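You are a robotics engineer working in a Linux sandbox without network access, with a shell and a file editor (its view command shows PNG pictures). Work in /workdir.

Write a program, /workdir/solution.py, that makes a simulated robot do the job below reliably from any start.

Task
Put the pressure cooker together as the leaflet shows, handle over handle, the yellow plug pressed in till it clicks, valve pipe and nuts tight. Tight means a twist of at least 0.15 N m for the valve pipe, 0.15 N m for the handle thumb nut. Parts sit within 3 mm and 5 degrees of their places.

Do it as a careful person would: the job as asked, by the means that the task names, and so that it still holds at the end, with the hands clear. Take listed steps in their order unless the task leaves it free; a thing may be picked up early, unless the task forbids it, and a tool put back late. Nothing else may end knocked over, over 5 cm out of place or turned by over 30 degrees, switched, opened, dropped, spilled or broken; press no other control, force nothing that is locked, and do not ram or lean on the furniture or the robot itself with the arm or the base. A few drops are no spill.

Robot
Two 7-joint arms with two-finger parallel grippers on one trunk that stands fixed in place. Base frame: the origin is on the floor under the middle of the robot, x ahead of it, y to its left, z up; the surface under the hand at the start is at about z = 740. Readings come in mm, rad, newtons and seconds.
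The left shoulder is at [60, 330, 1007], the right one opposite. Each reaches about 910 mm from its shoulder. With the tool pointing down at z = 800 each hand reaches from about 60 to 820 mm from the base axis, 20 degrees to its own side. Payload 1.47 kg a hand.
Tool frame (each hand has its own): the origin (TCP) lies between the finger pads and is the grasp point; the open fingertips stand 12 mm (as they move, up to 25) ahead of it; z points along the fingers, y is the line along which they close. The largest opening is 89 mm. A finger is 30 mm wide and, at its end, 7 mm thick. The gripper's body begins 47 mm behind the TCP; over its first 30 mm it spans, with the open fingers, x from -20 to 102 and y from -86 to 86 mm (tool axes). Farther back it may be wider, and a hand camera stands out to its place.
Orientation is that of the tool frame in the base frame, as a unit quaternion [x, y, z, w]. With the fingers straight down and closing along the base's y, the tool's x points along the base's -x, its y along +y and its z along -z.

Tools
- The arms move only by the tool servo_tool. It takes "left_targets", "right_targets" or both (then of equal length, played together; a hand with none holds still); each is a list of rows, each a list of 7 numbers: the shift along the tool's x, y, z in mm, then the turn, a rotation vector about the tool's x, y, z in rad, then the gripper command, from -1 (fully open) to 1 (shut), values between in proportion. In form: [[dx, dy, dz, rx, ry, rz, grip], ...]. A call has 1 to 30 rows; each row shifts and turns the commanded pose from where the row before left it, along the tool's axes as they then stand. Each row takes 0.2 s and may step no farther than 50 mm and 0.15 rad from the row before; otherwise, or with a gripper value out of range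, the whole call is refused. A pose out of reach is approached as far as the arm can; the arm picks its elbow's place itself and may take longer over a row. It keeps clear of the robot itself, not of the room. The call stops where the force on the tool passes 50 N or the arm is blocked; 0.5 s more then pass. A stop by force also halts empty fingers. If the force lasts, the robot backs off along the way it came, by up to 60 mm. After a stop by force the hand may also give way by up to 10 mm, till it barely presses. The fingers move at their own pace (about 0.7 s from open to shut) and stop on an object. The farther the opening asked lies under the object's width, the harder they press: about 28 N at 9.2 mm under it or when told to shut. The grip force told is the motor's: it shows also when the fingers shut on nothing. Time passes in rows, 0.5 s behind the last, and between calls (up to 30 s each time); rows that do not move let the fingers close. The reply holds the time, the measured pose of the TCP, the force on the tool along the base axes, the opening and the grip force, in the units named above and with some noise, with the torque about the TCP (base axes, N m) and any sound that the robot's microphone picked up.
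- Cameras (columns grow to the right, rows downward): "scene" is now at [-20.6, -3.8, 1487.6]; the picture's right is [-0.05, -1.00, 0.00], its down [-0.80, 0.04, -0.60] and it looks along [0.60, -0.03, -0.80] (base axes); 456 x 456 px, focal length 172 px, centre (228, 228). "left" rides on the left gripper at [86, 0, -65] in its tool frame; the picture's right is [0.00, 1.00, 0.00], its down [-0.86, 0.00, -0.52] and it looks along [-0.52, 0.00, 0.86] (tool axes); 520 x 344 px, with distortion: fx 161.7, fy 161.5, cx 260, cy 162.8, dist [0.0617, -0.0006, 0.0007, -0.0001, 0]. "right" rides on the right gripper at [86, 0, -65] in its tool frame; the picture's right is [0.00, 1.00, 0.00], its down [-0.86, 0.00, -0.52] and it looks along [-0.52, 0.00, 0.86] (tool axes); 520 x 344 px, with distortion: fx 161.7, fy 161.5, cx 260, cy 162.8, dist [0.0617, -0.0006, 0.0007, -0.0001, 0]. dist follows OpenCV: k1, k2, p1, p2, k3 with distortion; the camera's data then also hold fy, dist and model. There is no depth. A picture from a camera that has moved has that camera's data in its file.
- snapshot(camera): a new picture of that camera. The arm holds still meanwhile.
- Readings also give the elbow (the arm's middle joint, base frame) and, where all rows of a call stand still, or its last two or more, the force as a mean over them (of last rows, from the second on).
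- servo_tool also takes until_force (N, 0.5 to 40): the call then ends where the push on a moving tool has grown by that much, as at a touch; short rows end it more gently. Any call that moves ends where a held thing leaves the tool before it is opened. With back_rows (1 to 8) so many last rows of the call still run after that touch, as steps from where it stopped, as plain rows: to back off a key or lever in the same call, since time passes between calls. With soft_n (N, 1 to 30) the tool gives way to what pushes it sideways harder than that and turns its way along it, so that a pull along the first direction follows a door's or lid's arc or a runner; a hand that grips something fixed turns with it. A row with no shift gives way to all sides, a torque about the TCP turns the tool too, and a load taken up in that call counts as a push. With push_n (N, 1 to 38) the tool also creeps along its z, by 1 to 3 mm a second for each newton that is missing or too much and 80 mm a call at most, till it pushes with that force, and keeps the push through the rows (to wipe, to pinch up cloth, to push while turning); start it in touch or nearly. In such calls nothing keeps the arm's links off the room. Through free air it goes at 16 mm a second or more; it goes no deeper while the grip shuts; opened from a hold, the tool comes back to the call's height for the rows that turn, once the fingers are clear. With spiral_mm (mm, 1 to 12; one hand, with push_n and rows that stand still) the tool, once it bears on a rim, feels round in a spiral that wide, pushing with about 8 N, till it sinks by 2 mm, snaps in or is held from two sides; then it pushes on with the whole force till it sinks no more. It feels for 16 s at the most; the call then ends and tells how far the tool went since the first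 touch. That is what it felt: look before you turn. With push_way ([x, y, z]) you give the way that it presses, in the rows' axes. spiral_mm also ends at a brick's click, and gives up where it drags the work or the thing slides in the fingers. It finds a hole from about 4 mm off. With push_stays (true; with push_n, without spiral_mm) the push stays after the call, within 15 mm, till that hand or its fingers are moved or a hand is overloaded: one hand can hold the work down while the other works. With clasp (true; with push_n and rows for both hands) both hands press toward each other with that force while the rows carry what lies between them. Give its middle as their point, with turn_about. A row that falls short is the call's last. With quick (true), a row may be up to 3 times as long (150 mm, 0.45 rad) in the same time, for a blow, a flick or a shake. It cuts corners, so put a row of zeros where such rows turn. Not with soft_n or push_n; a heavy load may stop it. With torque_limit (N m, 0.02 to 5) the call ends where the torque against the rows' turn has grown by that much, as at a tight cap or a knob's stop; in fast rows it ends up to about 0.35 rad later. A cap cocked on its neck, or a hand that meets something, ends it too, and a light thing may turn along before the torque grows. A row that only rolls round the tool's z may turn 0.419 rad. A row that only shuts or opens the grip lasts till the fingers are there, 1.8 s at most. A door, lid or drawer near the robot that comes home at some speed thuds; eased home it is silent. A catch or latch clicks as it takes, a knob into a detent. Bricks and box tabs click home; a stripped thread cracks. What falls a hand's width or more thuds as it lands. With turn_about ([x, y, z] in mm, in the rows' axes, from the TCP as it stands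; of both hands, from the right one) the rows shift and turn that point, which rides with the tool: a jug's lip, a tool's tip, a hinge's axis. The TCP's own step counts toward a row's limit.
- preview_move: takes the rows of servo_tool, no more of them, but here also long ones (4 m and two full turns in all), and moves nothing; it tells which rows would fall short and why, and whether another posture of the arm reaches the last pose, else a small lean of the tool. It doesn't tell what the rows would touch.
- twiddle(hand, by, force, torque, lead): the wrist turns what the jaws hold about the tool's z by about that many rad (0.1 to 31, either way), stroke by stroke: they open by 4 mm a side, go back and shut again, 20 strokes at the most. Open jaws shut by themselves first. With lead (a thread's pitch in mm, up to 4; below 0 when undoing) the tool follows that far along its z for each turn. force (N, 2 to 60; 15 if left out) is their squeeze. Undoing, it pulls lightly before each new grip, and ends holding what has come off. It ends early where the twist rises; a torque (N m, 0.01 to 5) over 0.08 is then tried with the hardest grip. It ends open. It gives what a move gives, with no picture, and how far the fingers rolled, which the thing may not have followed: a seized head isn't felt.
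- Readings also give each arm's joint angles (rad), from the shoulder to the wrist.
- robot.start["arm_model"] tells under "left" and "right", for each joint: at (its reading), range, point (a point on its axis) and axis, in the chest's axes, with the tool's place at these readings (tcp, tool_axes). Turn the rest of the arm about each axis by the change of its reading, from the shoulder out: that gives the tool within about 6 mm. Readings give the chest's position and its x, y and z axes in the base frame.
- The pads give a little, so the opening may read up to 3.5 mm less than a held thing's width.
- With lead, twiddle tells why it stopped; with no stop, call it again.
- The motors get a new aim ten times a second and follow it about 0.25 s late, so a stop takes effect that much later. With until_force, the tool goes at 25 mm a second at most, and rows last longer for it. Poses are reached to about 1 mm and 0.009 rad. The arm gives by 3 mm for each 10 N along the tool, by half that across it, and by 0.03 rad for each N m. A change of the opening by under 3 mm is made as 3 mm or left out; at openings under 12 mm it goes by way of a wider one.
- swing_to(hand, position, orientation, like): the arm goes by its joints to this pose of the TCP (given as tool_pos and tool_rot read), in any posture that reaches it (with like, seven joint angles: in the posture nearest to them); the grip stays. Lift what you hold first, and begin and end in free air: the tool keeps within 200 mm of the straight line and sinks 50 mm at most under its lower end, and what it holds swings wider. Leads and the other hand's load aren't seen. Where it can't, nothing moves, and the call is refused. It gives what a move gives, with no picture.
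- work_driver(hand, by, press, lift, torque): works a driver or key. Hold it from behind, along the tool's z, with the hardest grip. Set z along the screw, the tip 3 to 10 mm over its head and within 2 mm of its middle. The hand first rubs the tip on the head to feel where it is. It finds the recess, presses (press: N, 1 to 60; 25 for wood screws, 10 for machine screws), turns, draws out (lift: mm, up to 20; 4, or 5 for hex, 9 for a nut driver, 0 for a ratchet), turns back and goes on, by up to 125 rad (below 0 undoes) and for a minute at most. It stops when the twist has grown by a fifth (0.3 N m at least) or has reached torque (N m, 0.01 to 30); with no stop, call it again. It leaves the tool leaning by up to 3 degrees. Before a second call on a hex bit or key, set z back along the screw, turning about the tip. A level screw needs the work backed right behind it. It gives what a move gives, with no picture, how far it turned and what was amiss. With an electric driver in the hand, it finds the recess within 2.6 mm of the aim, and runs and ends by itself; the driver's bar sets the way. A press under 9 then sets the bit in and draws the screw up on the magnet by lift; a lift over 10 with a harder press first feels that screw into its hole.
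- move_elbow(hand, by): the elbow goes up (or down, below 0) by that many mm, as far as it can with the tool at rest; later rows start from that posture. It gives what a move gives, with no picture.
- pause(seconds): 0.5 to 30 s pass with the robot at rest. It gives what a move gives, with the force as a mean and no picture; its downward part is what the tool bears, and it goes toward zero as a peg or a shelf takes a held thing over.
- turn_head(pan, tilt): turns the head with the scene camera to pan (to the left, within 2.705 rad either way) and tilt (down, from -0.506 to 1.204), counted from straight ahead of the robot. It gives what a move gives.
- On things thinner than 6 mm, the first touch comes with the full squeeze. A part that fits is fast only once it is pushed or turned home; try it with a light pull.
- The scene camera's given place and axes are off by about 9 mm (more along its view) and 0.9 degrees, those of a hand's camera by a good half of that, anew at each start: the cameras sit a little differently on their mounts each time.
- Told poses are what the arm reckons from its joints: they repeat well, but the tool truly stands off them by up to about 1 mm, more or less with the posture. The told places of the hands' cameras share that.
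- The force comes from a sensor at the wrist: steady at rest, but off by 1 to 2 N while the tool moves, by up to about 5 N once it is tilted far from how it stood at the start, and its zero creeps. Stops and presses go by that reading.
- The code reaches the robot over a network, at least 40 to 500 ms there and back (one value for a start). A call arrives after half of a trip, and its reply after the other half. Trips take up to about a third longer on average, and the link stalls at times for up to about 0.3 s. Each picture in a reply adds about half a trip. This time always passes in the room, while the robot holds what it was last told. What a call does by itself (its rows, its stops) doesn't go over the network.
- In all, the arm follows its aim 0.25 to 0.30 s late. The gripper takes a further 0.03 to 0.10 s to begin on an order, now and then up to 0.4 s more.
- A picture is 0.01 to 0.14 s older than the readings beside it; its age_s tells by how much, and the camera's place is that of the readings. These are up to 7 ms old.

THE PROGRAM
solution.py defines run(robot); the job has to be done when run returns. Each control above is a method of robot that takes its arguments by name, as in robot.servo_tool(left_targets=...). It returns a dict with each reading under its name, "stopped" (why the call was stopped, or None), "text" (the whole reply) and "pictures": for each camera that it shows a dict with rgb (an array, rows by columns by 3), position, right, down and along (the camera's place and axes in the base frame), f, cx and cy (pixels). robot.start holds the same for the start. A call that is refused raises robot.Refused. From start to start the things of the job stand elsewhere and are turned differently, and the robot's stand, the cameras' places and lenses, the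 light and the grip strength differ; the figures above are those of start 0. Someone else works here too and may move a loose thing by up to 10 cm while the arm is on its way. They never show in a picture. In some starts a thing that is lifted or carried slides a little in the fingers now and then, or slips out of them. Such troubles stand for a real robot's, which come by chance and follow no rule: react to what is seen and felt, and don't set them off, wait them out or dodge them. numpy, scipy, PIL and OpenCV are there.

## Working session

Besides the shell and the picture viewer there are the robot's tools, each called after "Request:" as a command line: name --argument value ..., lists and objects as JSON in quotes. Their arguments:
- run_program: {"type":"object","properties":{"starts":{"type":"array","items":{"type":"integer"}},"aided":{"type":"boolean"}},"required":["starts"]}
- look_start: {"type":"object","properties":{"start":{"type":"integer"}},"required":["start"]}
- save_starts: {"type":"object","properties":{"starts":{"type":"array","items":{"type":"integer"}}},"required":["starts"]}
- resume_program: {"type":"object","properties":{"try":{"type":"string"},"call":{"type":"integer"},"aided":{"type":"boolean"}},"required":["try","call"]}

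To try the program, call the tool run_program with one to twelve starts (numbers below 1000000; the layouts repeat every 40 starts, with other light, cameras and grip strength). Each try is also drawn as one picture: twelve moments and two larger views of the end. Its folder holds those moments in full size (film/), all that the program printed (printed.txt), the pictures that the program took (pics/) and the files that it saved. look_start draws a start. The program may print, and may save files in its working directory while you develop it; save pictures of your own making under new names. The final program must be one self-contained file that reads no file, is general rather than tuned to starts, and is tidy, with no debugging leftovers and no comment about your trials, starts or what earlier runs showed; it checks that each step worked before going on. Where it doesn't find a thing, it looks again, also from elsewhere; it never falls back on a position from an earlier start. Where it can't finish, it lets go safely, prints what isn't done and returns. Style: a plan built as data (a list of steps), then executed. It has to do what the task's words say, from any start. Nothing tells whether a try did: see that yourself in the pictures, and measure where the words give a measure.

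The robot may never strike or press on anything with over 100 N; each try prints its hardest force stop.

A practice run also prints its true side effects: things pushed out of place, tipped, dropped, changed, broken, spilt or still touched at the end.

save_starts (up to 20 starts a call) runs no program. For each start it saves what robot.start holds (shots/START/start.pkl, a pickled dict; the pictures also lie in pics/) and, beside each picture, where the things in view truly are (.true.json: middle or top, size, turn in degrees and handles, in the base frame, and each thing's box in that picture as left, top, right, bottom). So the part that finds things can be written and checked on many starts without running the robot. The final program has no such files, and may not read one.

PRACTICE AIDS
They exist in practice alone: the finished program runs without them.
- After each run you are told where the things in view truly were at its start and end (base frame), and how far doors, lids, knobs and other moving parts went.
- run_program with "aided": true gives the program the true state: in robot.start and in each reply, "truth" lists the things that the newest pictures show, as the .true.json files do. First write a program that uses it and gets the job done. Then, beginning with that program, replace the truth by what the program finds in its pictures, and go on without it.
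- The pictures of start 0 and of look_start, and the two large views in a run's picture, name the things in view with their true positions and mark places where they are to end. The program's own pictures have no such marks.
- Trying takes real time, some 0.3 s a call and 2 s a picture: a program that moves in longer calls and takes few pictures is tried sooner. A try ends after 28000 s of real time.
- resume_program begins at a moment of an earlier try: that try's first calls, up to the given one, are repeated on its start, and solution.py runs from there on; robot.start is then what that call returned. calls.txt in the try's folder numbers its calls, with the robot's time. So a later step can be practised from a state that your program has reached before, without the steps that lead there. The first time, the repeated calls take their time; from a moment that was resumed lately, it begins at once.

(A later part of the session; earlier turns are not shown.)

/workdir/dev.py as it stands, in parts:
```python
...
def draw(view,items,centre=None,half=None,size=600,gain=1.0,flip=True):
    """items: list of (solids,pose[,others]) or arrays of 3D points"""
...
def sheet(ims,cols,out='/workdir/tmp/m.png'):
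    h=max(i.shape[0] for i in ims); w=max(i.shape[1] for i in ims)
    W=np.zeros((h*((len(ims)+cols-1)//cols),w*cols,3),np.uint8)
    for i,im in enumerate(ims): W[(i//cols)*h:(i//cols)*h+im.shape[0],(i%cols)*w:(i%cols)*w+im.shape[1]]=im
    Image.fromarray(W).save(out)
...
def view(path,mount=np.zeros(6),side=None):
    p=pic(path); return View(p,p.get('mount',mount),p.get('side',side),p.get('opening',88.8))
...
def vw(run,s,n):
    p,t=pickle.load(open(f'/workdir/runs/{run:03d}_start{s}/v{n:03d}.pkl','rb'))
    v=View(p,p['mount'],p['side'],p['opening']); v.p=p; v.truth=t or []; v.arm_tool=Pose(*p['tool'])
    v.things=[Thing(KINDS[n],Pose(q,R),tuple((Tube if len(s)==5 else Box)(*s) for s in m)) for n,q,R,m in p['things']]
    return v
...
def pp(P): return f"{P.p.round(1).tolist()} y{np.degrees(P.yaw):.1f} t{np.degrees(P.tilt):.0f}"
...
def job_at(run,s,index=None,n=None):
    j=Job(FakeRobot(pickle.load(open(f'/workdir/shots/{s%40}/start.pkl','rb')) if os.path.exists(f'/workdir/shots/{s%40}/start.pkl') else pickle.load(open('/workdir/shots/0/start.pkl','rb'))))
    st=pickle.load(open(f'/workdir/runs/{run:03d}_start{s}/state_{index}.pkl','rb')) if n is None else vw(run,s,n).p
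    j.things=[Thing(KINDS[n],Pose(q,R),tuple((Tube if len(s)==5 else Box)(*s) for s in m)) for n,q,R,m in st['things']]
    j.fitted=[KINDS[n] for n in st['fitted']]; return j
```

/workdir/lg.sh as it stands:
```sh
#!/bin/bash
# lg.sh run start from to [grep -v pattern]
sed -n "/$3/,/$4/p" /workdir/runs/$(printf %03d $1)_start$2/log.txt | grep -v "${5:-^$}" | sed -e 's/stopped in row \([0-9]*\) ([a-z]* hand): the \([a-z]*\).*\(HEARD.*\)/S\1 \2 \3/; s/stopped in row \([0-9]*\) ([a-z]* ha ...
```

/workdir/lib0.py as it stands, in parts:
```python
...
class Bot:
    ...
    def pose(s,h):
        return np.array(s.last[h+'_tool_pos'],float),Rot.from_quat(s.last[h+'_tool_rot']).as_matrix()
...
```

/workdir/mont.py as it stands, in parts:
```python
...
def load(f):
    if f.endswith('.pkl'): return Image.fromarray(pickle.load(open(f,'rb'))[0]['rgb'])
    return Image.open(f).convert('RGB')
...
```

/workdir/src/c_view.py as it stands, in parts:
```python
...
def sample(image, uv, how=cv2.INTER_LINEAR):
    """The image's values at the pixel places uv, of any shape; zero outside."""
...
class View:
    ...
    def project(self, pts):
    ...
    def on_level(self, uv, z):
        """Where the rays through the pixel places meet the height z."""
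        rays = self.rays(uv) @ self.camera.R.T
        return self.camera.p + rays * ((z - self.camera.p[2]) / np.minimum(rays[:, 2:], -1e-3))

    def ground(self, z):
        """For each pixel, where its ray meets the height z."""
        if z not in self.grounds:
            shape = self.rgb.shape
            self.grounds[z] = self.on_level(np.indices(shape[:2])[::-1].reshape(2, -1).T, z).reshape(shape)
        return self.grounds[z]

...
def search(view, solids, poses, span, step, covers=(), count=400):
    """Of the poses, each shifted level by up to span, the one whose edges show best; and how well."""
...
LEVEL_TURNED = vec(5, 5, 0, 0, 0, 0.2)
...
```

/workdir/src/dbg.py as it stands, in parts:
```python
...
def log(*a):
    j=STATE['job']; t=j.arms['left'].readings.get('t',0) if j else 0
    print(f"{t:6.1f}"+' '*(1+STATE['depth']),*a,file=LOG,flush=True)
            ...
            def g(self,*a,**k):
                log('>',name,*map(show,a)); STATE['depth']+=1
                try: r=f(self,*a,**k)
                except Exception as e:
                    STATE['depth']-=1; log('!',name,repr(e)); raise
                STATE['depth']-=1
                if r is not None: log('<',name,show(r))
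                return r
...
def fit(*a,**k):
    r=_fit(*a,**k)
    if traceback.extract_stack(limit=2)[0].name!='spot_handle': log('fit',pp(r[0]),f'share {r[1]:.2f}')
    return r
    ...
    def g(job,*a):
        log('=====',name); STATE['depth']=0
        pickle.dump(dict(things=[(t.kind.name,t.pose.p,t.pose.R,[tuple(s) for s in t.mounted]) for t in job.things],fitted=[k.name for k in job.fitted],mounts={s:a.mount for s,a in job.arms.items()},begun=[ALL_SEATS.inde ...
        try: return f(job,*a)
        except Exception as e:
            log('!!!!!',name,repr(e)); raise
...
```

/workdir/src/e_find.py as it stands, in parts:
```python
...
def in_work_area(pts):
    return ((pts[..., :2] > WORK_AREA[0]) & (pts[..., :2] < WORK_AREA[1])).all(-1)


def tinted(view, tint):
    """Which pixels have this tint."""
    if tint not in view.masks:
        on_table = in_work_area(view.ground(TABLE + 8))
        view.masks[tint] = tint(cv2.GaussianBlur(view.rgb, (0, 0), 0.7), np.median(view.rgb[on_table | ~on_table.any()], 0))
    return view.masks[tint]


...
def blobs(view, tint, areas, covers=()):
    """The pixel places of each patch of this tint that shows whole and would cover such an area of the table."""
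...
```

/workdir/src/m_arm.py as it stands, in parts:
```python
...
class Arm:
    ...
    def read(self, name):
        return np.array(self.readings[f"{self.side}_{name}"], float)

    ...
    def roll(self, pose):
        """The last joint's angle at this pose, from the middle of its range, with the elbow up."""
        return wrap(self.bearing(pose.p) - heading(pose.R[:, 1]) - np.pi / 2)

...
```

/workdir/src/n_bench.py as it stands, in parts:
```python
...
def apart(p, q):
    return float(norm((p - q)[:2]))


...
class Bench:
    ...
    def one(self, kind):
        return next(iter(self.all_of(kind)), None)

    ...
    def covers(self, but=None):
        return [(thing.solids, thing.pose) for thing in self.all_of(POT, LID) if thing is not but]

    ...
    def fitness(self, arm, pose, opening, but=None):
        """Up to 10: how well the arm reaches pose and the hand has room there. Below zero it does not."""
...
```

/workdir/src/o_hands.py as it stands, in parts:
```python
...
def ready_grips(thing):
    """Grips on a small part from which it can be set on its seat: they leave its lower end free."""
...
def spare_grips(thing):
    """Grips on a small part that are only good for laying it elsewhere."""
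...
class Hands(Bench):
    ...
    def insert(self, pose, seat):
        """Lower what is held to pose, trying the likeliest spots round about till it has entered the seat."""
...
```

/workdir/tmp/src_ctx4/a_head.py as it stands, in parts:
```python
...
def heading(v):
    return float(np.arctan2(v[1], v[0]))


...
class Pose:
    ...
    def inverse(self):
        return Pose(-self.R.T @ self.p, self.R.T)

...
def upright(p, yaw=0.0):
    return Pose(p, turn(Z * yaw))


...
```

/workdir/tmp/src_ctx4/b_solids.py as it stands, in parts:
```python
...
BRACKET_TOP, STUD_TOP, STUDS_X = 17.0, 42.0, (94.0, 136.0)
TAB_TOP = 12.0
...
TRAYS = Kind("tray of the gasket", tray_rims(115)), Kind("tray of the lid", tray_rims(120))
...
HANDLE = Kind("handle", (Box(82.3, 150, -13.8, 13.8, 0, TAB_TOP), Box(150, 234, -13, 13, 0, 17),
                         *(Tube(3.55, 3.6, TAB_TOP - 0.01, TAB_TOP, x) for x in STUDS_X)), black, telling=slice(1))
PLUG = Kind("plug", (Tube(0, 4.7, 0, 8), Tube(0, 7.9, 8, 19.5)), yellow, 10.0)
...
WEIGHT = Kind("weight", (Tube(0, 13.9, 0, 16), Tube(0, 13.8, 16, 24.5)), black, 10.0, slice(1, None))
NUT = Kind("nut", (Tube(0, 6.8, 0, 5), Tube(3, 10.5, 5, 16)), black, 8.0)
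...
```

```bash
cd /workdir && cat runs/035_start21/printed.txt | head -30; grep -n "=====\|!!!!!" runs/035_start21/log.txt | tail -20; cat runs/035_start0/printed.txt; head -30 runs/035_start0/log.txt | cut -c1-200
```

```text
screw the valve pipe tight: the right arm did not get through: stopped in row 6 (right hand): the held thing left the tool; the commanded pose is now the measured one
put the lid handle on: the handle did not go on its seat
screw the inner thumb nut tight: the fingers met something on their way to the nut
screw the outer thumb nut tight: the fingers met something on their way to the nut
screw the outer thumb nut tight: the fingers met something on their way to the nut
screw the outer thumb nut tight: the fingers met something on their way to the nut
screw the outer thumb nut tight: the fingers met something on their way to the nut
screw the outer thumb nut tight: the fingers met something on their way to the nut
screw the outer thumb nut tight: the fingers met something on their way to the nut
Not done: screw the outer thumb nut tight; square handle over handle
400: 529.2  ===== put the weight on
436: 560.5  ===== put the lid handle on
485: 727.2  !!!!! put the lid handle on Trouble('the handle did not go on its seat')
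491: 738.6  ===== put the lid handle on
533: 792.4  ===== screw the inner thumb nut tight
550: 808.8  !!!!! screw the inner thumb nut tight Trouble('the fingers met something on their way to the nut')
552: 810.2  ===== screw the inner thumb nut tight
654:1049.9  ===== screw the outer thumb nut tight
671:1064.6  !!!!! screw the outer thumb nut tight Trouble('the fingers met something on their way to the nut')
673:1066.0  ===== screw the outer thumb nut tight
689:1084.2  !!!!! screw the outer thumb nut tight Trouble('the fingers met something on their way to the nut')
691:1085.6  ===== screw the outer thumb nut tight
707:1103.9  !!!!! screw the outer thumb nut tight Trouble('the fingers met something on their way to the nut')
709:1105.3  ===== screw the outer thumb nut tight
725:1123.0  !!!!! screw the outer thumb nut tight Trouble('the fingers met something on their way to the nut')
727:1124.4  ===== screw the outer thumb nut tight
743:1143.7  !!!!! screw the outer thumb nut tight Trouble('the fingers met something on their way to the nut')
745:1145.1  ===== screw the outer thumb nut tight
761:1164.4  !!!!! screw the outer thumb nut tight Trouble('the fingers met something on their way to the nut')
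763:1165.8  ===== take the hands away
find the things: row 1 steps farther than a row can; nothing moved
screw the inner thumb nut tight: the nut is no longer where it was seen
The pressure cooker is put together.
   0.0  ===== find the things
   0.0  > survey [0. 0. 0.]
   5.6   . left {} [ 560.7  328.8 1028.3] F [-0.2 -0.2 -0.1] Tz 0.0 w 88.8  
   5.6   look #1 left [560.7, 328.8, 1028.3] y0.2 t160 w 88.8 | 
  13.2   . right {} [ 509.5 -361.  1043.5] F [-0.3 -0.4 -0.6] Tz 0.0 w 88.8  
  17.6  ! survey Refused('row 1 steps farther than a row can; nothing moved')
  17.6  !!!!! find the things Refused('row 1 steps farther than a row can; nothing moved')
  17.6  > recover
  17.6  ===== find the things
  17.6  > survey [0. 0. 0.]
  19.3   . left {} [ 560.5  329.9 1028.5] F [ 0.4 -0.4  0.1] Tz 0.01 w 88.8  
  19.3   look #2 left [560.5, 329.9, 1028.5] y-0.0 t160 w 88.8 | 
  21.1   . right {} [ 508.1 -363.2 1043.7] F [-0.1 -0.5  0.2] Tz -0.01 w 88.8  
  22.5   > swing [560.7, -320.8, 1088.5] y-0.0 t160
  27.5    . right {'hand': 'right', 'position': [560.7174654081224, -320.84999999999997, 1088.5064423450326], 'orientation': [0.9848077530122081, -6.030208312509488e-17, 0.17364817766693033, 1.0632884
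  28.8   look #3 right [560.7, -320.8, 1028.4] y-0.3 t160 w 88.8 | 
  31.9   . left {} [ 399.5  450.4 1019.9] F [ 0.4 -0.3 -0.4] Tz -0.01 w 88.8  
  34.9   . right {} [ 580.2   -0.3 1058.7] F [-0.1 -0.1 -0.2] Tz 0.0 w 88.8  
  34.9   look #4 right [580.2, -0.3, 1058.7] y-0.0 t160 w 88.8 | 
  34.9   spot_turn -26 score 0.39
  34.9   spot_turn -179 score 0.34
  34.9   fit [610.2, -354.8, 740.0] y-2.2 t0 share 0.69
  34.9   fit [628.6, 292.6, 740.0] y1.8 t0 share 0.58
  34.9   small 
  34.9   small 
  34.9   small plug[679.9, -392.7, 753.8]t0 plug[509.1, -357.2, 753.8]t0 weight[620.3, -358.5, 756.2]t0 nut[513.3, -436.4, 754.5]t90 nut[456.7, -344.0, 754.5]t90
  34.9  > gauge right [ 662. -358.  752.]
  43.6   look #5 right [621.1, -357.9, 836.9] y-70.0 t180 w 88.8 | gasket[663,-367,756]y-91t0 washer[688,-333,753]y-91t0 weight[623,-367,757]y-91t0 pipe[682,-402,759]y-91t0
  49.0   look #6 right [621.7, -357.4, 836.3] y70.4 t180 w 88.8 | gasket[663,-367,756]y-91t0 washer[688,-333,753]y-91t0 weight[623,-367,757]y-91t0 pipe[682,-402,759]y-91t0
  52.6   look #7 right [541.9, -288.5, 846.5] y-0.3 t180 w 88.8 | 
```

```bash
cd /workdir && head -12 runs/035_start0/calls.txt | cut -c1-260; ./lg.sh 35 21 "===== screw the outer" "!!!!!" | head -20;  ./lg.sh 35 21 "===== put the lid handle" "===== screw the inner" "fit \|coverage\|spot_turn" | head -80 | cut -c1-130
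```

```text
1 5.6 s servo_tool
2 6.0 s snapshot
3 13.2 s servo_tool
4 17.6 s servo_tool
5 19.3 s servo_tool
6 19.7 s snapshot
7 21.1 s servo_tool
8 22.5 s servo_tool
9 27.5 s swing_to
10 28.8 s servo_tool
11 29.3 s snapshot
12 31.9 s servo_tool
1049.9 ===== screw the outer thumb nut tight
1049.9 > sight right seat nut
1051.9 look #89 right [421.3,14.5,964.4] y24.5 t180 w 40.0 | handle[474,65,879]y113t0 nut[499,5,890]y-19t0
1051.9 spot_turn 114 score 0.25
1051.9 fit [538.4,-80.5,853.3] y114.5 t0 share 0.57
1051.9 < sight [482.1,43.2,882.3] y114.5 t0
1051.9 > find nut
1055.9 look #90 right [452.1,-243.3,846.3] y30.3 t180 w 40.0 | nut[510,-208,748]y70t0
1055.9 small nut[509.4,-207.6,748.0]t0
1055.9 fit [509.8,-208.1,740.0] y0.0 t0 share 0.84
1055.9 < find nut [509.8,-208.1,740.0] y0.0 t0
1055.9 > take right nut [509.8,-208.1,740.0] y0.0 t0 ([509.8,-208.1,772.9] y-90.0 t180,37.00,21.00)
1057.1 . right  [ 452.1 -243.2 846.6] F [-0.8 -0.3 -0.4] Tz 0.01 w 36.8 
1062.7 look #91 right [510.6,-207.9,805.5] y-90.2 t180 w 36.8 | nut[510,-208,748]y70t0
1062.7 coverage 0.97
1064.6 . right {uf: 5} [ 510.4 -207.8 790.4] F [-0.9 -0.3 -0.4] Tz 0.02 w 36.8 S5 force
1064.6 ! take Trouble(the fingers met something on their way to the nut)
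1064.6 !!!!! screw the outer thumb nut tight Trouble(the fingers met something on their way to the nut)
1066.0 ===== screw the outer thumb nut tight
1066.0 > sight right seat nut
 560.5 ===== put the lid handle on
 560.5 > bears seat handle
 560.5 < bears False
 560.5 > sight left seat handle
 566.9 . left  [430.1 -10.1 968.7] F [0.9 0.1 0.2] Tz -0.01 w 60.5 
 567.7 look #67 left [429.2,-9.3,964.9] y27.8 t180 w 60.5 | 
 567.7 < sight [541.9,-78.5,870.3] y117.9 t0
 567.7 > find handle
 571.2 look #68 left [421.8,214.8,876.6] y1.6 t180 w 60.5 | 
 571.2 < find handle [492.2,57.0,744.0] y90.6 t0
 571.2 > take left handle [492.2,57.0,744.0] y90.6 t0 ([490.4,225.0,770.6] y-89.4 t180,46,27.50)
 572.6 . left  [422.1 215. 876.9] F [0.6 0.5 0.1] Tz -0.02 w 46.5 
 577.7 look #69 left [490.0,225.2,802.6] y-89.4 t180 w 46.5 | handle[490,216,753]y-88t0
 579.7 . left {uf: 5} [490.6 224.1 773.7] F [0.3 0.4 0. ] Tz -0.02 w 46.5 
 581.5 . left {uf: 4} [490.9 225.2 770.9] F [ 0.5 0.3 -0.1] Tz -0.02 w 46.5 
 582.7 . left  [490.7 225.2 770.7] F [0.7 0.4 0. ] Tz 0.0 w 28.0 
 582.7 < take [168.2,0.0,26.7] y-180.0 t180
 587.0 look #70 left [462.3,70.2,939.5] y-62.4 t180 w 28.0 | handle[466,63,921]y-62t0
 587.0 > insert [541.9,-78.5,870.3] y117.9 t0 seat handle
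 593.5 . left {uf: 4} [462.8 69.4 920.4] F [0.7 0.4 0.4] Tz -0.01 w 28.0 S8 force
 600.3 . left {uf: 4} [464.2 70. 920.5] F [0.3 0.5 0.2] Tz -0.01 w 28.0 S6 force
 606.9 . left {uf: 4} [464. 69. 920.7] F [0.4 0.5 0.5] Tz -0.02 w 28.0 S6 force
 613.5 . left {uf: 4} [463.3 69.8 920.7] F [ 1. 0.3 -0.1] Tz 0.0 w 28.0 S6 force
 620.0 . left {uf: 4} [463.3 69.8 920.6] F [0.1 0.6 0.1] Tz -0.03 w 28.0 S5 force
 624.7 . left {uf: 4} [462.5 70.4 920.7] F [0.6 0.5 0.2] Tz -0.02 w 28.0 S5 force
 629.8 . left {uf: 4} [464.2 70.4 920.7] F [0.4 0.8 0.8] Tz -0.01 w 28.0 S6 force
 633.0 . left {uf: 4} [463.9 70.3 920.6] F [0.2 0.9 0.6] Tz -0.03 w 28.0 S5 force
 639.6 . left {uf: 4} [463.9 70.2 920.1] F [0.4 0.5 0.6] Tz -0.01 w 28.0 S6 force
 644.6 . left {uf: 4} [463.4 70.5 920.5] F [0.8 0.5 0. ] Tz -0.01 w 28.0 S6 force
 650.5 . left {uf: 4} [462.8 70.9 920.5] F [0.6 0.9 0.6] Tz -0.01 w 28.0 S6 force
 657.1 . left {uf: 4} [462.9 69.3 920.5] F [0.1 0.9 0.3] Tz -0.01 w 28.0 S5 force
 663.8 . left {uf: 4} [461.8 69.4 920.4] F [0.4 0.8 0.7] Tz -0.02 w 28.0 S6 force
 667.0 . left {uf: 4} [463.7 71.4 920.4] F [-0.2 0.7 0.1] Tz -0.01 w 28.0 S5 force
 673.7 . left {uf: 4} [462. 71. 920.2] F [0.2 0.6 0.5] Tz -0.02 w 28.0 S6 force
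 677.7 . left {uf: 4} [461.7 70.1 920.7] F [0.5 0.6 0.2] Tz -0.01 w 28.0 S5 force
 684.1 . left {uf: 4} [463.2 72. 920.7] F [0.2 0.6 0.6] Tz -0.02 w 28.0 S5 force
 690.7 . left {uf: 4} [463.6 68. 920.4] F [0. 0.8 0.5] Tz -0.01 w 28.0 S6 force
 694.8 . left {uf: 4} [462.4 68.4 920.3] F [0.3 0.6 0.2] Tz 0.0 w 28.0 S5 force
 701.5 . left {uf: 4} [464.7 70.6 920.3] F [0.5 0.4 0.1] Tz 0.0 w 28.0 S6 force
 706.5 . left {uf: 4} [464.4 69.3 920.4] F [0.7 0.6 0.3] Tz 0.01 w 28.0 S6 force
 713.2 . left {uf: 4} [462.9 71.2 920.5] F [0.5 0.6 0.4] Tz 0.0 w 28.0 S6 force
 719.9 . left {uf: 4} [462.6 72.3 920. ] F [0.4 0.5 0.3] Tz -0.01 w 28.0 S6 force
 726.4 . left {uf: 4} [464.7 71.5 920.5] F [0.5 0.4 0.4] Tz -0.01 w 28.0 S5 force
 727.2 ! insert Trouble(the handle did not go on its seat)
 727.2 !!!!! put the lid handle on Trouble(the handle did not go on its seat)
 727.2 > recover
 728.9 . left {uf: 12} [464.7 72.1 944.7] F [ 0.3 0.4 -0.8] Tz -0.01 w 28.0 
 728.9 > lay_down [492.2,57.0,744.0] y90.6 t0
 735.2 . left {uf: 3} [491. 224.7 771.1] F [0.4 0.3 0.1] Tz -0.02 w 28.0 S13 force
 736.2 . left  [491. 224.8 771.1] F [0.3 0.4 0.1] Tz -0.01 w 45.5 
 738.6 ===== put the lid handle on
 738.6 > bears seat handle
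 738.6 > find lid right
 745.7 . right  [ 457.3 -62.5 1002.5] F [-0.3 -0.2 -0.4] Tz 0.0 w 40.0 
 745.7 look #71 right [457.3,-62.5,1002.5] y27.9 t180 w 40.0 | 
 745.7 < find lid [542.2,-78.9,853.3] y117.9 t0
 745.7 < bears False
 745.7 > sight left seat handle
 753.2 . left  [429.8 -9.2 968.5] F [0.4 1.1 0.2] Tz -0.02 w 45.5 
 754.0 look #72 left [429.5,-8.9,965.1] y27.9 t180 w 45.5 | 
 754.0 < sight [542.0,-78.6,870.3] y117.8 t0
 754.0 > find handle
 757.8 look #73 left [423.2,213.8,877.3] y0.7 t180 w 45.5 | 
 757.8 < find handle [489.0,374.4,744.0] y-89.2 t0
 757.8 > take left handle [489.0,374.4,744.0] y-89.2 t0 ([490.7,252.4,770.6] y90.8 t180,46,27.50)
 764.1 look #74 left [490.7,251.9,802.4] y91.0 t180 w 45.5 | handle[491,216,753]y-89t0
 766.1 . left {uf: 5} [490.9 252.2 773.5] F [0.5 0.5 0.3] Tz 0.0 w 45.5 
 767.9 . left {uf: 4} [491.1 253.1 771.2] F [0.4 0.5 0.2] Tz -0.02 w 45.5 
 769.1 . left  [490.8 252.5 770.9] F [0.2 0.6 0.8] Tz -0.04 w 28.0 
 769.1 < take [121.9,0.0,26.7] y179.7 t180
 776.8 look #75 left [485.8,28.1,938.6] y-62.5 t180 w 28.0 | lid[531,-58,877]y118t0 handle[469,60,920]y117t0
 776.8 > insert [542.0,-78.6,870.3] y117.8 t0 seat handle
 783.9 . left {uf: 4} [485.8 29.2 896.8] F [0.5 0.6 0.5] Tz -0.01 w 28.0 S23 force
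 783.9 < insert -0.40
 784.9 . left  [485.8 29.2 896.7] F [0.5 0.5 0.2] Tz -0.02 w 46.5 
 786.0 > bears seat handle
 786.0 > find lid right
 792.4 . right  [ 456.9 -60.1 1002.4] F [-0.5 0. -0.5] Tz 0.02 w 40.0 
 792.4 look #76 right [456.9,-60.1,1002.4] y27.9 t180 w 40.0 | 
 792.4 < find lid [542.4,-78.9,853.3] y117.3 t0
```

```bash
cd /workdir && for s in 7 11 12; do echo == $s; cat runs/035_start$s/printed.txt | cut -c1-150 | uniq -c | head -20; grep -n "swing" runs/035_start$s/log.txt | grep -v "'hand'" | cut -c1-150 | head -24; done
```

```text
== 7
      6 screw the valve pipe tight: it found no way there; nothing moved
      1 Not done: screw the valve pipe tight; turn the lid back over the pot's handle; put the weight on; put the lid handle on; screw the inner thumb nut tig
181: 272.3    > swing [472.4, -4.4, 1062.6] y29.9 t180
246: 346.6   > swing [752.9, -196.4, 997.3] y-0.0 t180
247: 346.6   ! swing Refused('it found no way there; nothing moved')
259: 355.7   > swing [752.9, -196.4, 997.3] y-0.0 t180
260: 355.7   ! swing Refused('it found no way there; nothing moved')
272: 364.7   > swing [752.9, -196.4, 997.3] y-0.0 t180
273: 364.7   ! swing Refused('it found no way there; nothing moved')
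285: 376.1   > swing [752.9, -196.4, 997.3] y-0.0 t180
286: 376.1   ! swing Refused('it found no way there; nothing moved')
298: 385.4   > swing [752.9, -196.4, 997.3] y-0.0 t180
299: 385.4   ! swing Refused('it found no way there; nothing moved')
311: 395.2   > swing [752.9, -196.4, 997.3] y-0.0 t180
312: 395.2   ! swing Refused('it found no way there; nothing moved')
== 11
      1 screw the valve pipe tight: the valve pipe did not go on its seat
      2 while backing off: it found no way there; nothing moved
      1 screw the valve pipe tight: it found no way there; nothing moved
      1 screw the valve pipe tight: the lid did not come round
      3 screw the valve pipe tight: the lid is out of reach
      1 Not done: screw the valve pipe tight; turn the lid back over the pot's handle; put the weight on; put the lid handle on; screw the inner thumb nut tig
163: 223.9    > swing [455.2, 1.6, 1062.6] y26.4 t180
332: 541.5    > swing [688.6, -322.8, 1019.3] y-75.5 t172
333: 541.5    ! swing Refused('it found no way there; nothing moved')
339: 545.6    > swing [688.6, -322.8, 1019.3] y-75.5 t172
340: 545.6    ! swing Refused('it found no way there; nothing moved')
346: 548.0    > swing [603.5, -77.8, 1062.6] y96.0 t180
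347: 548.0    ! swing Refused('it found no way there; nothing moved')
354: 551.9    > swing [688.6, -322.8, 1019.3] y-75.5 t172
== 12
      1 stand the pot within reach: the pot is no longer where it was seen
      3 set the plug in its socket: the lid is no longer where it was seen
      2 while backing off: it found no way there; nothing moved
      1 set the plug in its socket: it found no way there; nothing moved
      2 set the plug in its socket: the lid is no longer where it was seen
      1 Not done: set the plug in its socket; press the plug home; put the washer on; screw the valve pipe tight; turn the lid back over the pot's handle; put
221: 333.0   > swing [450.5, -243.2, 888.0] y-0.0 t180
241: 364.6    > swing [536.2, -240.8, 1019.3] y1.0 t172
272: 418.0    > swing [537.1, -240.8, 1019.3] y1.5 t172
303: 465.6    > swing [538.9, -239.4, 1019.3] y1.8 t172
304: 465.6    ! swing Refused('it found no way there; nothing moved')
310: 470.4    > swing [538.9, -239.4, 1019.3] y1.8 t172
311: 470.4    ! swing Refused('it found no way there; nothing moved')
318: 473.3   > swing [508.4, -19.6, 1019.3] y30.6 t180
319: 473.3   ! swing Refused('it found no way there; nothing moved')
325: 479.0    > swing [538.9, -239.4, 1019.3] y1.8 t172
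356: 532.4    > swing [537.1, -238.8, 1019.3] y2.4 t172
387: 584.2    > swing [538.4, -240.3, 1019.3] y0.8 t172
```

```bash
cd /workdir && cat tmp/jo.py; sed -n 236,247p runs/035_start7/log.txt | cut -c1-170; sed -n 326,356p runs/035_start11/log.txt | cut -c1-150 | grep -v "fit \|coverage"; python3 - <<'E'
from dev import *
st=pickle.load(open('shots/0/start.pkl','rb'))
m=st['arm_model']['right']
print(m.keys() if isinstance(m,dict) else type(m))
print(m)
E
```

```text
import sys; sys.path.insert(0,'/workdir')
from dev import *
J={'left':[],'right':[]}
for d in sorted(glob.glob(f'/workdir/runs/{int(sys.argv[1]):03d}_start*')):
    s=int(d.split('start')[1]); last={}
    for f in sorted(glob.glob(d+'/v*.pkl')):
        p,t=pickle.load(open(f,'rb')); j=p['joints']; T=Pose(*p['tool'])
        if T.R[2,2]<-.85: J[p['side']].append(j)
        odd=abs(j[2])>1.2 or j[5]<0.4 or abs(j[4])>1.2
        if odd and not (p['side'] in last and norm(last[p['side']]-j[:6])<1.2): print(s,f[-7:-4],p['side'],pp(T),np.round(j,2).tolist()); last[p['side']]=j[:6]
for k,v in J.items(): print(k,np.percentile(v,(1,10,50,90,99),axis=0))
st=pickle.load(open('/workdir/shots/0/start.pkl','rb')); print([ (j['range']) for j in st['arm_model']['right']['joints']] if 'joints' in st['arm_model']['right'] else st['arm_model']['right'])
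 339.0   coverage 0.93
 339.0  < bears True
 339.0  ===== screw the valve pipe tight
 339.0  > sight right seat valve pipe
 341.5   look #44 right [502.4, -53.8, 969.6] y31.0 t180 w 33.4 | lid[548,1,877]y121t0 washer[560,-18,890]y-67t0 plug[585,-62,884]y-139t0
 341.5   spot_turn 121 score 0.40
 341.5   fit [559.7, -18.2, 853.3] y121.1 t0 share 0.79
 341.5   fit [559.8, -18.3, 853.3] y121.1 t0 share 0.88
 341.5  < sight [559.8, -18.3, 891.9] y121.1 t0
 341.5  > find valve pipe
 346.6   > swing [752.9, -196.4, 997.3] y-0.0 t180
 346.6   ! swing Refused('it found no way there; nothing moved')
 536.8   . right {'until_force': 3} [526.8 -23.7 927.9] F [-2.2 -2.3  0.3] Tz 0.17 w 21.7 stopped in row 5 (right hand): the force on the tool changed
 537.7  ! insert Trouble('the valve pipe did not go on its seat')
 537.7  !!!!! screw the valve pipe tight Trouble('the valve pipe did not go on its seat')
 537.7  > recover
 539.4   . right {'until_force': 12} [526.5 -23.2 950.3] F [-1.9 -2.4 -0.9] Tz 0.19 w 21.7  
 539.4   > lay_down [682.9, -300.6, 754.9] y-75.9 t90
 541.5    > swing [688.6, -322.8, 1019.3] y-75.5 t172
 541.5    ! swing Refused('it found no way there; nothing moved')
 541.5   ! lay_down Refused('it found no way there; nothing moved')
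 541.5  ! recover Refused('it found no way there; nothing moved')
 541.5  > recover
 543.5   . right {'until_force': 12} [ 526.7  -23.8 1040. ] F [-1.9 -2.4 -1.2] Tz 0.18 w 21.7  
 543.5   > lay_down [682.9, -300.6, 754.9] y-75.9 t90
 545.6    > swing [688.6, -322.8, 1019.3] y-75.5 t172
 545.6    ! swing Refused('it found no way there; nothing moved')
 545.6   ! lay_down Refused('it found no way there; nothing moved')
 545.6  ! recover Refused('it found no way there; nothing moved')
 545.6  ===== screw the valve pipe tight
 545.6  > line_up 0.10
 545.6   > find lid right
 548.0    > swing [603.5, -77.8, 1062.6] y96.0 t180
 548.0    ! swing Refused('it found no way there; nothing moved')
 548.0   ! find Refused('it found no way there; nothing moved')
 548.0  ! line_up Refused('it found no way there; nothing moved')
 548.0  !!!!! screw the valve pipe tight Refused('it found no way there; nothing moved')
 548.0  > recover
 549.9   . right {'until_force': 12} [ 526.7  -24.3 1180. ] F [-2.  -2.2 -0.8] Tz 0.15 w 21.7  
 549.9   > lay_down [682.9, -300.6, 754.9] y-75.9 t90
 551.9    > swing [688.6, -322.8, 1019.3] y-75.5 t172
 556.0     . right {'hand': 'right', 'position': [688.57661499468, -322.7577062135776, 1019.3], 'orientation': [0.7887606474597338, -0.610814645878196
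 561.5    . right {'until_force': 3} [ 689.1 -322.5  771.6] F [ 0.9 -0.6  0.5] Tz 0.01 w 21.7 stopped in row 14 (right hand): the force on the tool ch
dict_keys(['at', 'range', 'point', 'axis', 'slides', 'tcp', 'tool_axes'])
{'at': [-1.48266, 0.83881, 1.92911, 1.86628, -0.77074, 1.62595, -2.59862], 'range': [[-3.05433, 3.05433], [-2.02458, 2.05949], [-3.05433, 3.05433], [-0.05236, 3.15905], [-3.05433, 3.05433], [-1.65806, 3.10669], [-3.05433, 3.05433]], 'point': [[60.0, -330.0, 0.0], [60.0, -330.0, 0.0], [79.2, -547.1, 195.8], [127.1, -530.5, 209.5], [444.9, -400.9, 283.8], [444.9, -400.9, 283.8], [509.8, -361.3, 186.8]], 'axis': [[0.0, 0.0, 1.0], [0.9961, 0.088, 0.0], [0.0655, -0.7409, 0.6684], [-0.4045, 0.5926, 0.6965], [0.8536, 0.5181, 0.0549], [-0.5189, 0.8548, 0.0012], [-0.0008, 0.0009, -1.0]], 'slides': [False, False, False, False, False, False, False], 'tcp': [509.6, -361.2, 37.0], 'tool_axes': [[-1.0, -0.0027, 0.0008], [-0.0027, 1.0, 0.0009], [-0.0008, 0.0009, -1.0]]}
```

```bash
cd /workdir && grep -n "survey\|spot_turn\|< find\|> drag\|===\|!!!" runs/035_start11/log.txt | sed -n '/screw the valve/,$p' | cut -c1-130 | head -60; sed -n '356,400p' runs/035_start11/log.txt | grep "look" | cut -c1-170
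```

```text
221: 288.0  ===== screw the valve pipe tight
224: 290.1   spot_turn 118 score 0.41
229: 290.1   > survey [0. 0. 0.]
237: 305.9    spot_turn 113 score 0.34
243: 305.9   > survey [-90.  70. -20.]
251: 321.0    spot_turn 117 score 0.35
257: 321.0   > survey [ 70. -70. -20.]
265: 339.1    spot_turn 6 score 0.17
274: 345.2  < find valve pipe [841.3, -334.9, 750.9] y-137.0 t90
291: 379.7  < find valve pipe [682.9, -300.6, 754.9] y-75.9 t90
328: 537.7  !!!!! screw the valve pipe tight Trouble('the valve pipe did not go on its seat')
343: 545.6  ===== screw the valve pipe tight
350: 548.0  !!!!! screw the valve pipe tight Refused('it found no way there; nothing moved')
358: 565.2  ===== screw the valve pipe tight
362: 571.0    spot_turn 117 score 0.17
364: 571.0   < find lid [539.1, -18.9, 853.3] y117.2 t0
365: 571.0   spot_turn -171 score 0.13
367: 571.0   > drag lid [539.1, -18.9, 853.3] y117.2 t0 (([122.0, 0.0, 34.7] y180.0 t180, 46, 26), ([122.0, 0.0, 34.7] y-0.0 t180,
382: 605.3    spot_turn -171 score 0.38
384: 605.3   < find lid [541.1, -16.4, 853.3] y-171.0 t0
385: 605.3   spot_turn -77 score 0.14
387: 605.3   > drag lid [541.1, -16.4, 853.3] y-171.0 t0 (([122.0, 0.0, 34.7] y180.0 t180, 46, 26), ([122.0, 0.0, 34.7] y-0.0 t180
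399: 630.5    spot_turn -77 score 0.40
401: 630.5   < find lid [541.0, -17.4, 853.3] y-76.4 t0
402: 630.5   spot_turn 118 score 0.48
404: 630.5   > drag lid [541.0, -17.4, 853.3] y-76.4 t0 (([122.0, 0.0, 34.7] y180.0 t180, 46, 26), ([122.0, 0.0, 34.7] y-0.0 t180,
415: 659.8    spot_turn 119 score 0.39
417: 659.8   < find lid [538.5, -14.6, 853.3] y118.9 t0
418: 659.8   spot_turn -175 score 0.08
420: 659.8   > drag lid [538.5, -14.6, 853.3] y118.9 t0 (([122.0, 0.0, 34.7] y180.0 t180, 46, 26), ([122.0, 0.0, 34.7] y-0.0 t180,
433: 683.7  !!!!! screw the valve pipe tight Trouble('the lid did not come round')
435: 685.2  ===== screw the valve pipe tight
440: 691.7    spot_turn -174 score 0.39
442: 691.7   < find lid [540.3, -12.7, 853.3] y-174.8 t0
443: 691.7   spot_turn 14 score 0.42
445: 691.7   > drag lid [540.3, -12.7, 853.3] y-174.8 t0 (([122.0, 0.0, 34.7] y180.0 t180, 46, 26), ([122.0, 0.0, 34.7] y-0.0 t180
448: 691.7  !!!!! screw the valve pipe tight Trouble('the lid is out of reach')
450: 691.7  ===== screw the valve pipe tight
454: 693.8    spot_turn -175 score 0.38
456: 693.8   < find lid [539.8, -12.6, 853.3] y-174.7 t0
457: 693.8   spot_turn 13 score 0.38
459: 693.8   > drag lid [539.8, -12.6, 853.3] y-174.7 t0 (([122.0, 0.0, 34.7] y180.0 t180, 46, 26), ([122.0, 0.0, 34.7] y-0.0 t180
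462: 693.8  !!!!! screw the valve pipe tight Trouble('the lid is out of reach')
464: 693.8  ===== screw the valve pipe tight
468: 695.9    spot_turn -175 score 0.42
470: 695.9   < find lid [540.0, -12.7, 853.3] y-174.7 t0
471: 695.9   spot_turn 13 score 0.36
473: 695.9   > drag lid [540.0, -12.7, 853.3] y-174.7 t0 (([122.0, 0.0, 34.7] y180.0 t180, 46, 26), ([122.0, 0.0, 34.7] y-0.0 t180
476: 695.9  !!!!! screw the valve pipe tight Trouble('the lid is out of reach')
478: 695.9  ===== take the hands away
 571.0    look #57 right [603.8, -78.2, 1002.9] y96.0 t180 w 37.4 | 
 582.7     look #58 left [483.1, 89.5, 920.5] y-62.8 t180 w 46.5 | lid[529,1,877]y117t0
 605.3    look #59 right [496.2, -92.9, 1003.7] y99.4 t180 w 37.4 | 
 612.5     look #60 right [420.5, -35.3, 920.1] y8.9 t180 w 45.5 | lid[517,-21,877]y-171t0
 630.5    look #61 right [488.3, -87.6, 1001.8] y14.0 t180 w 46.5 | 
```

```bash
cd /workdir && cat > tmp/q1.py <<'E'
import sys; sys.path.insert(0,'/workdir')
from dev import *
j=job_at(35,17,n=38); v=vw(35,17,38)
arm=j.arms['right']; plug=j.one(PLUG); tray=j.one(TRAYS[0])
print(pp(plug.pose),plug.pose.R[:,2],pp(tray.pose),tray.pose.inverse()@plug.middle)
j.things=[t for t in j.things if t.kind not in (WEIGHT,NUT)]
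gs=spare_grips(plug)
ms=[j.fitness(arm,g.pose,g.opening,plug) for g in gs]
for i in np.argsort(ms)[::-1][:8]: print(round(ms[i],1),pp(gs[i].pose),gs[i].opening,gs[i].width,round(arm.roll(gs[i].pose),2))
print([round(j.fitness(arm,g.pose,g.opening,plug),1) for g in ready_grips(plug)])
v2=vw(35,21,68); h=[t for t in v2.things if t.kind is HANDLE][0]
sheet([draw(v,[(tray.solids,tray.pose)],centre=plug.middle,half=60,size=420),draw(v2,[],centre=h.middle,half=95,size=420,gain=1.8),draw(vw(35,21,73),[],centre=h.middle,half=95,size=420,gain=1.8)],3)
E
python3 tmp/q1.py
```

```text
[517.4, -489.4, 751.9] y135.0 t90 [-0.71  0.71  0.  ] [612.6, -380.4, 740.0] y0.0 t0 [-102.21 -102.11   11.88]
-2.7 [510.5, -482.5, 768.9] y-135.0 t180 29.5 19.5 2.03
-2.7 [510.5, -482.5, 768.9] y45.0 t180 29.5 19.5 -1.11
-2.7 [516.1, -476.8, 768.9] y-135.0 t180 29.5 19.5 2.04
-2.7 [516.1, -476.8, 768.9] y45.0 t180 29.5 19.5 -1.1
-2.7 [512.0, -481.0, 772.9] y-135.0 t156 29.5 19.5 2.03
-2.7 [512.0, -481.0, 772.9] y45.0 t156 29.5 19.5 -1.11
-2.8 [503.3, -489.7, 772.9] y-135.0 t156 29.5 19.5 2.01
-2.8 [503.3, -489.7, 772.9] y45.0 t156 29.5 19.5 -1.13
[-6.3, -6.3]
```

View /workdir/tmp/m.png

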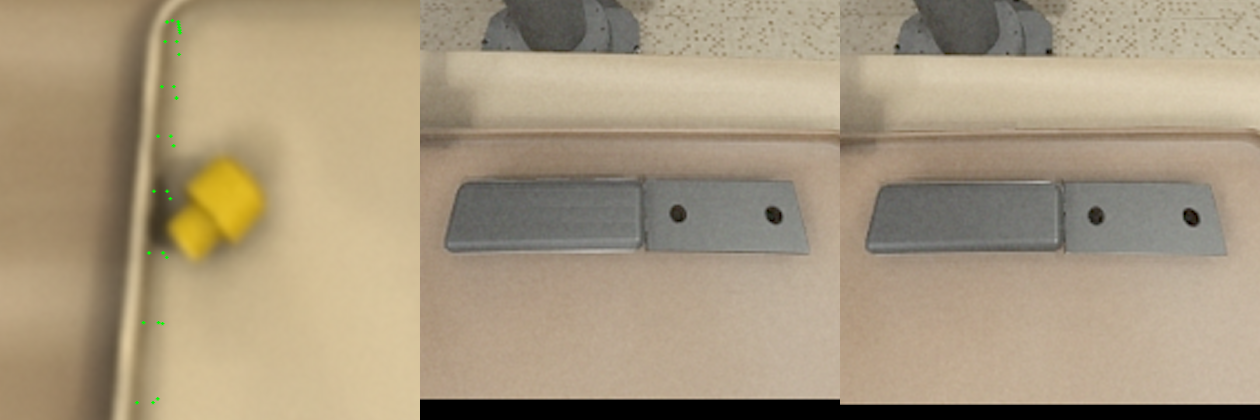

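```bash
cd /workdir && cat > tmp/q2.py <<'E'
import sys; sys.path.insert(0,'/workdir')
from dev import *
j=job_at(35,21,n=68); view=vw(35,21,68); covers=j.covers(); floor_at=j.floor_at
print(pp(j.one(HANDLE).pose), len(blobs(view, black, (2500, 8000), covers)))
for blob in blobs(view, black, (500, 8000), covers):
    pts = view.on_level(blob.astype(float), 756)
    along = np.linalg.svd(pts - pts.mean(0), full_matrices=False)[2][0]
    ends = np.percentile((pts - pts.mean(0)) @ along, (0.5, 99.5)); print(len(blob),pts.mean(0),ends)
    middle = pts.mean(0) + along * ends.mean() - Z * 12
    for way in (along, -along):
        pose = search(view, HANDLE.solids, [upright(middle - 158 * way, heading(way))], 5, 1, covers)[0]
        pose, share = fit([view], HANDLE.solids, pose, LEVEL_TURNED, covers=covers, pivot=X * 158)
        holes, plain = (sample(view.rgb, view.project(pose @ np.array([(x, 0, TAB_TOP - 1) for x in xs]))) for xs in (STUDS_X, (108, 122)))
        print(pp(pose),share,holes.tolist(),plain.tolist())
m=tinted(view,black); im=view.rgb.astype(np.uint8).copy(); im2=im.copy(); im2[m]=(0,255,0)
sheet([im,im2],2)
E
python3 tmp/q2.py
```

```text
[484.3, 376.0, 744.0] y-88.5 t0 1
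3549 [489.43 194.23 756.  ] [-54.26  79.51]
[501.7, 48.7, 744.0] y95.6 t0 0.38578680203045684 [[45.3330078125, 43.5, 40.478515625], [52.1865234375, 54.125, 50.1865234375]] [[50.875, 48.71875, 46.71875], [50.9677734375, 49.5517578125, 46.0]]
[482.5, 367.9, 744.0] y-86.6 t0 0.425764192139738 [[75.947265625, 78.30859375, 71.201171875], [69.91796875, 71.896484375, 68.2041015625]] [[74.583984375, 74.60546875, 71.2138671875], [74.26171875, 75.06640625, 69.94921875]]
```

View /workdir/tmp/m.png

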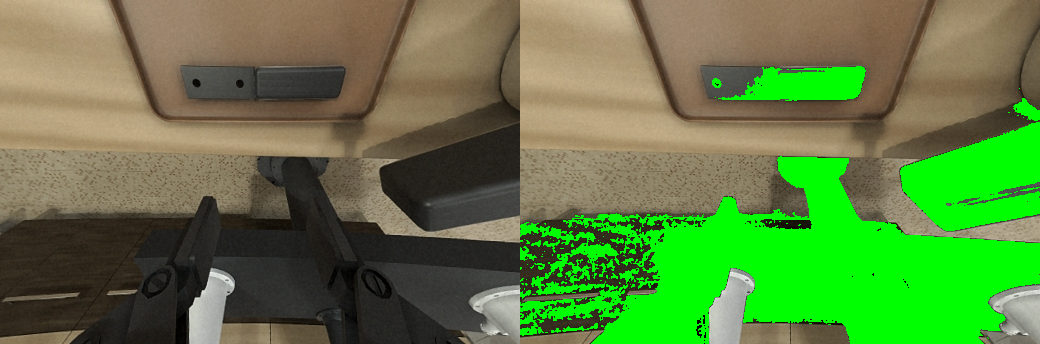

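```bash
cd /workdir && cat > tmp/cov.py <<'E'
import glob,re,collections,sys
import numpy as np
S=collections.defaultdict(list)
for f in sorted(glob.glob('/workdir/runs/*/log.txt')):
    run=int(f.split('/')[-2][:3])
    if run<int(sys.argv[1]): continue
    ctx=None
    for l in open(f):
        m=re.search(r'> (bears seat (\w+)|take \w+ (\w+))',l)
        if m: ctx=('bears '+m.group(2)) if m.group(2) else 'take '+m.group(3)
        m=re.search(r'coverage ([\d.]+)',l)
        if m and ctx: S[ctx].append((float(m.group(1)),f.split('/')[-2])); ctx=None
for k,v in sorted(S.items()):
    v.sort(); print(k,len(v),' '.join(f"{a:.2f}({b[:3]}_{b[9:]})" for a,b in v[:6]),'med',np.median([a for a,b in v]))
E
python3 tmp/cov.py 28
```

```text
bears handle 19 0.10(032_5) 0.10(032_5) 0.10(035_21) 0.11(033_22) 0.86(032_30) 0.86(032_5) med 0.89
bears plug 20 0.00(035_2) 0.69(032_3) 0.79(033_13) 0.81(033_3) 0.81(035_36) 0.84(033_30) med 0.85
bears washer 19 0.84(035_0) 0.85(035_8) 0.86(035_14) 0.88(032_5) 0.88(033_30) 0.88(035_2) med 0.9
bears weight 16 0.92(035_36) 0.93(033_13) 0.93(033_7) 0.93(035_0) 0.93(035_8) 0.94(032_13) med 0.945
take nut 48 0.40(035_0) 0.51(035_0) 0.85(032_5) 0.86(035_21) 0.87(032_5) 0.87(033_30) med 0.91
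take plug 33 0.80(028_13) 0.81(032_13) 0.82(035_36) 0.82(035_8) 0.83(028_3) 0.84(033_13) med 0.89
take valve 31 0.76(033_7) 0.77(035_21) 0.78(035_11) 0.79(033_7) 0.81(032_3) 0.81(033_7) med 0.85
take washer 22 0.85(035_0) 0.87(035_8) 0.88(033_30) 0.89(032_5) 0.89(035_14) 0.89(035_2) med 0.915
take weight 40 0.73(028_13) 0.77(032_13) 0.79(033_13) 0.80(035_8) 0.82(035_0) 0.82(035_21) med 0.85
```

```bash
cd /workdir && grep -B4 -A1 "coverage 0.40\|coverage 0.51" runs/035_start0/log.txt | cut -c1-150; cat > tmp/q3.py <<'E'
import sys,re; sys.path.insert(0,'/workdir')
from dev import *
L=open('runs/035_start0/log.txt').read().split('\n'); ims=[]
for i,l in enumerate(L):
    if 'coverage 0.40' in l or 'coverage 0.51' in l:
        n=int(re.search(r'#(\d+)',L[i-1]).group(1)); v=vw(35,0,n)
        t=min([t for t in v.things if t.kind is NUT],key=lambda t:apart(t.middle,v.arm_tool.p))
        ims.append(draw(v,[],centre=t.middle,half=40,size=300))
        print(np.median(v.rgb[in_work_area(v.ground(748))],0), sample(v.rgb,v.project(t.pose@np.array([[7,0,16],[0,7,16],[-7,0,16],[10,0,8]]))).tolist())
        m=tinted(v,black); v.rgb[m]=(0,255,0); ims.append(draw(v,[(t.solids,t.pose)],centre=t.middle,half=40,size=300))
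sheet(ims,4)
E
python3 tmp/q3.py
```

```text
 684.9  < find nut [462.4, -348.9, 744.0] y0.0 t0
 684.9  > take right nut [462.4, -348.9, 744.0] y0.0 t0 ([462.4, -348.9, 776.9] y-90.0 t180, 37.00, 21.00)
 687.5   . right {} [ 394.1 -347.7  823.5] F [-0.3 -0.4  0.3] Tz -0.03 w 37.2  
 693.2   look #67 right [461.7, -349.7, 808.4] y-89.8 t180 w 37.2 | nut[463,-350,752]y-119t0
 693.2   coverage 0.40
 693.2  ! take Trouble('the nut is no longer where it was seen')
--
1018.7  < find nut [462.8, -348.9, 744.0] y0.0 t0
1018.7  > take right nut [462.8, -348.9, 744.0] y0.0 t0 ([462.8, -348.9, 776.9] y-90.0 t180, 37.00, 21.00)
1020.8   . right {} [ 395.2 -350.8  820.7] F [-0.3 -0.2  0.3] Tz -0.01 w 36.7  
1025.5   look #79 right [463.0, -348.5, 809.1] y-89.8 t180 w 36.7 | nut[463,-350,752]y-119t0
1025.5   coverage 0.51
1028.6   . right {'until_force': 5} [ 463.4 -348.8  779.6] F [-0.1  0.   0.8] Tz 0.0 w 36.7  
[146. 130.  97.] [[96.55078125, 94.39453125, 84.759765625], [86.783203125, 84.783203125, 75.439453125], [79.53125, 77.5, 70.5], [79.890625, 72.50390625, 57.072265625]]
[164. 146. 109.] [[99.0234375, 97.98828125, 87.58984375], [93.19140625, 90.28125, 81.06640625], [84.0439453125, 81.4375, 73.4375], [91.34765625, 81.94140625, 64.724609375]]
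```

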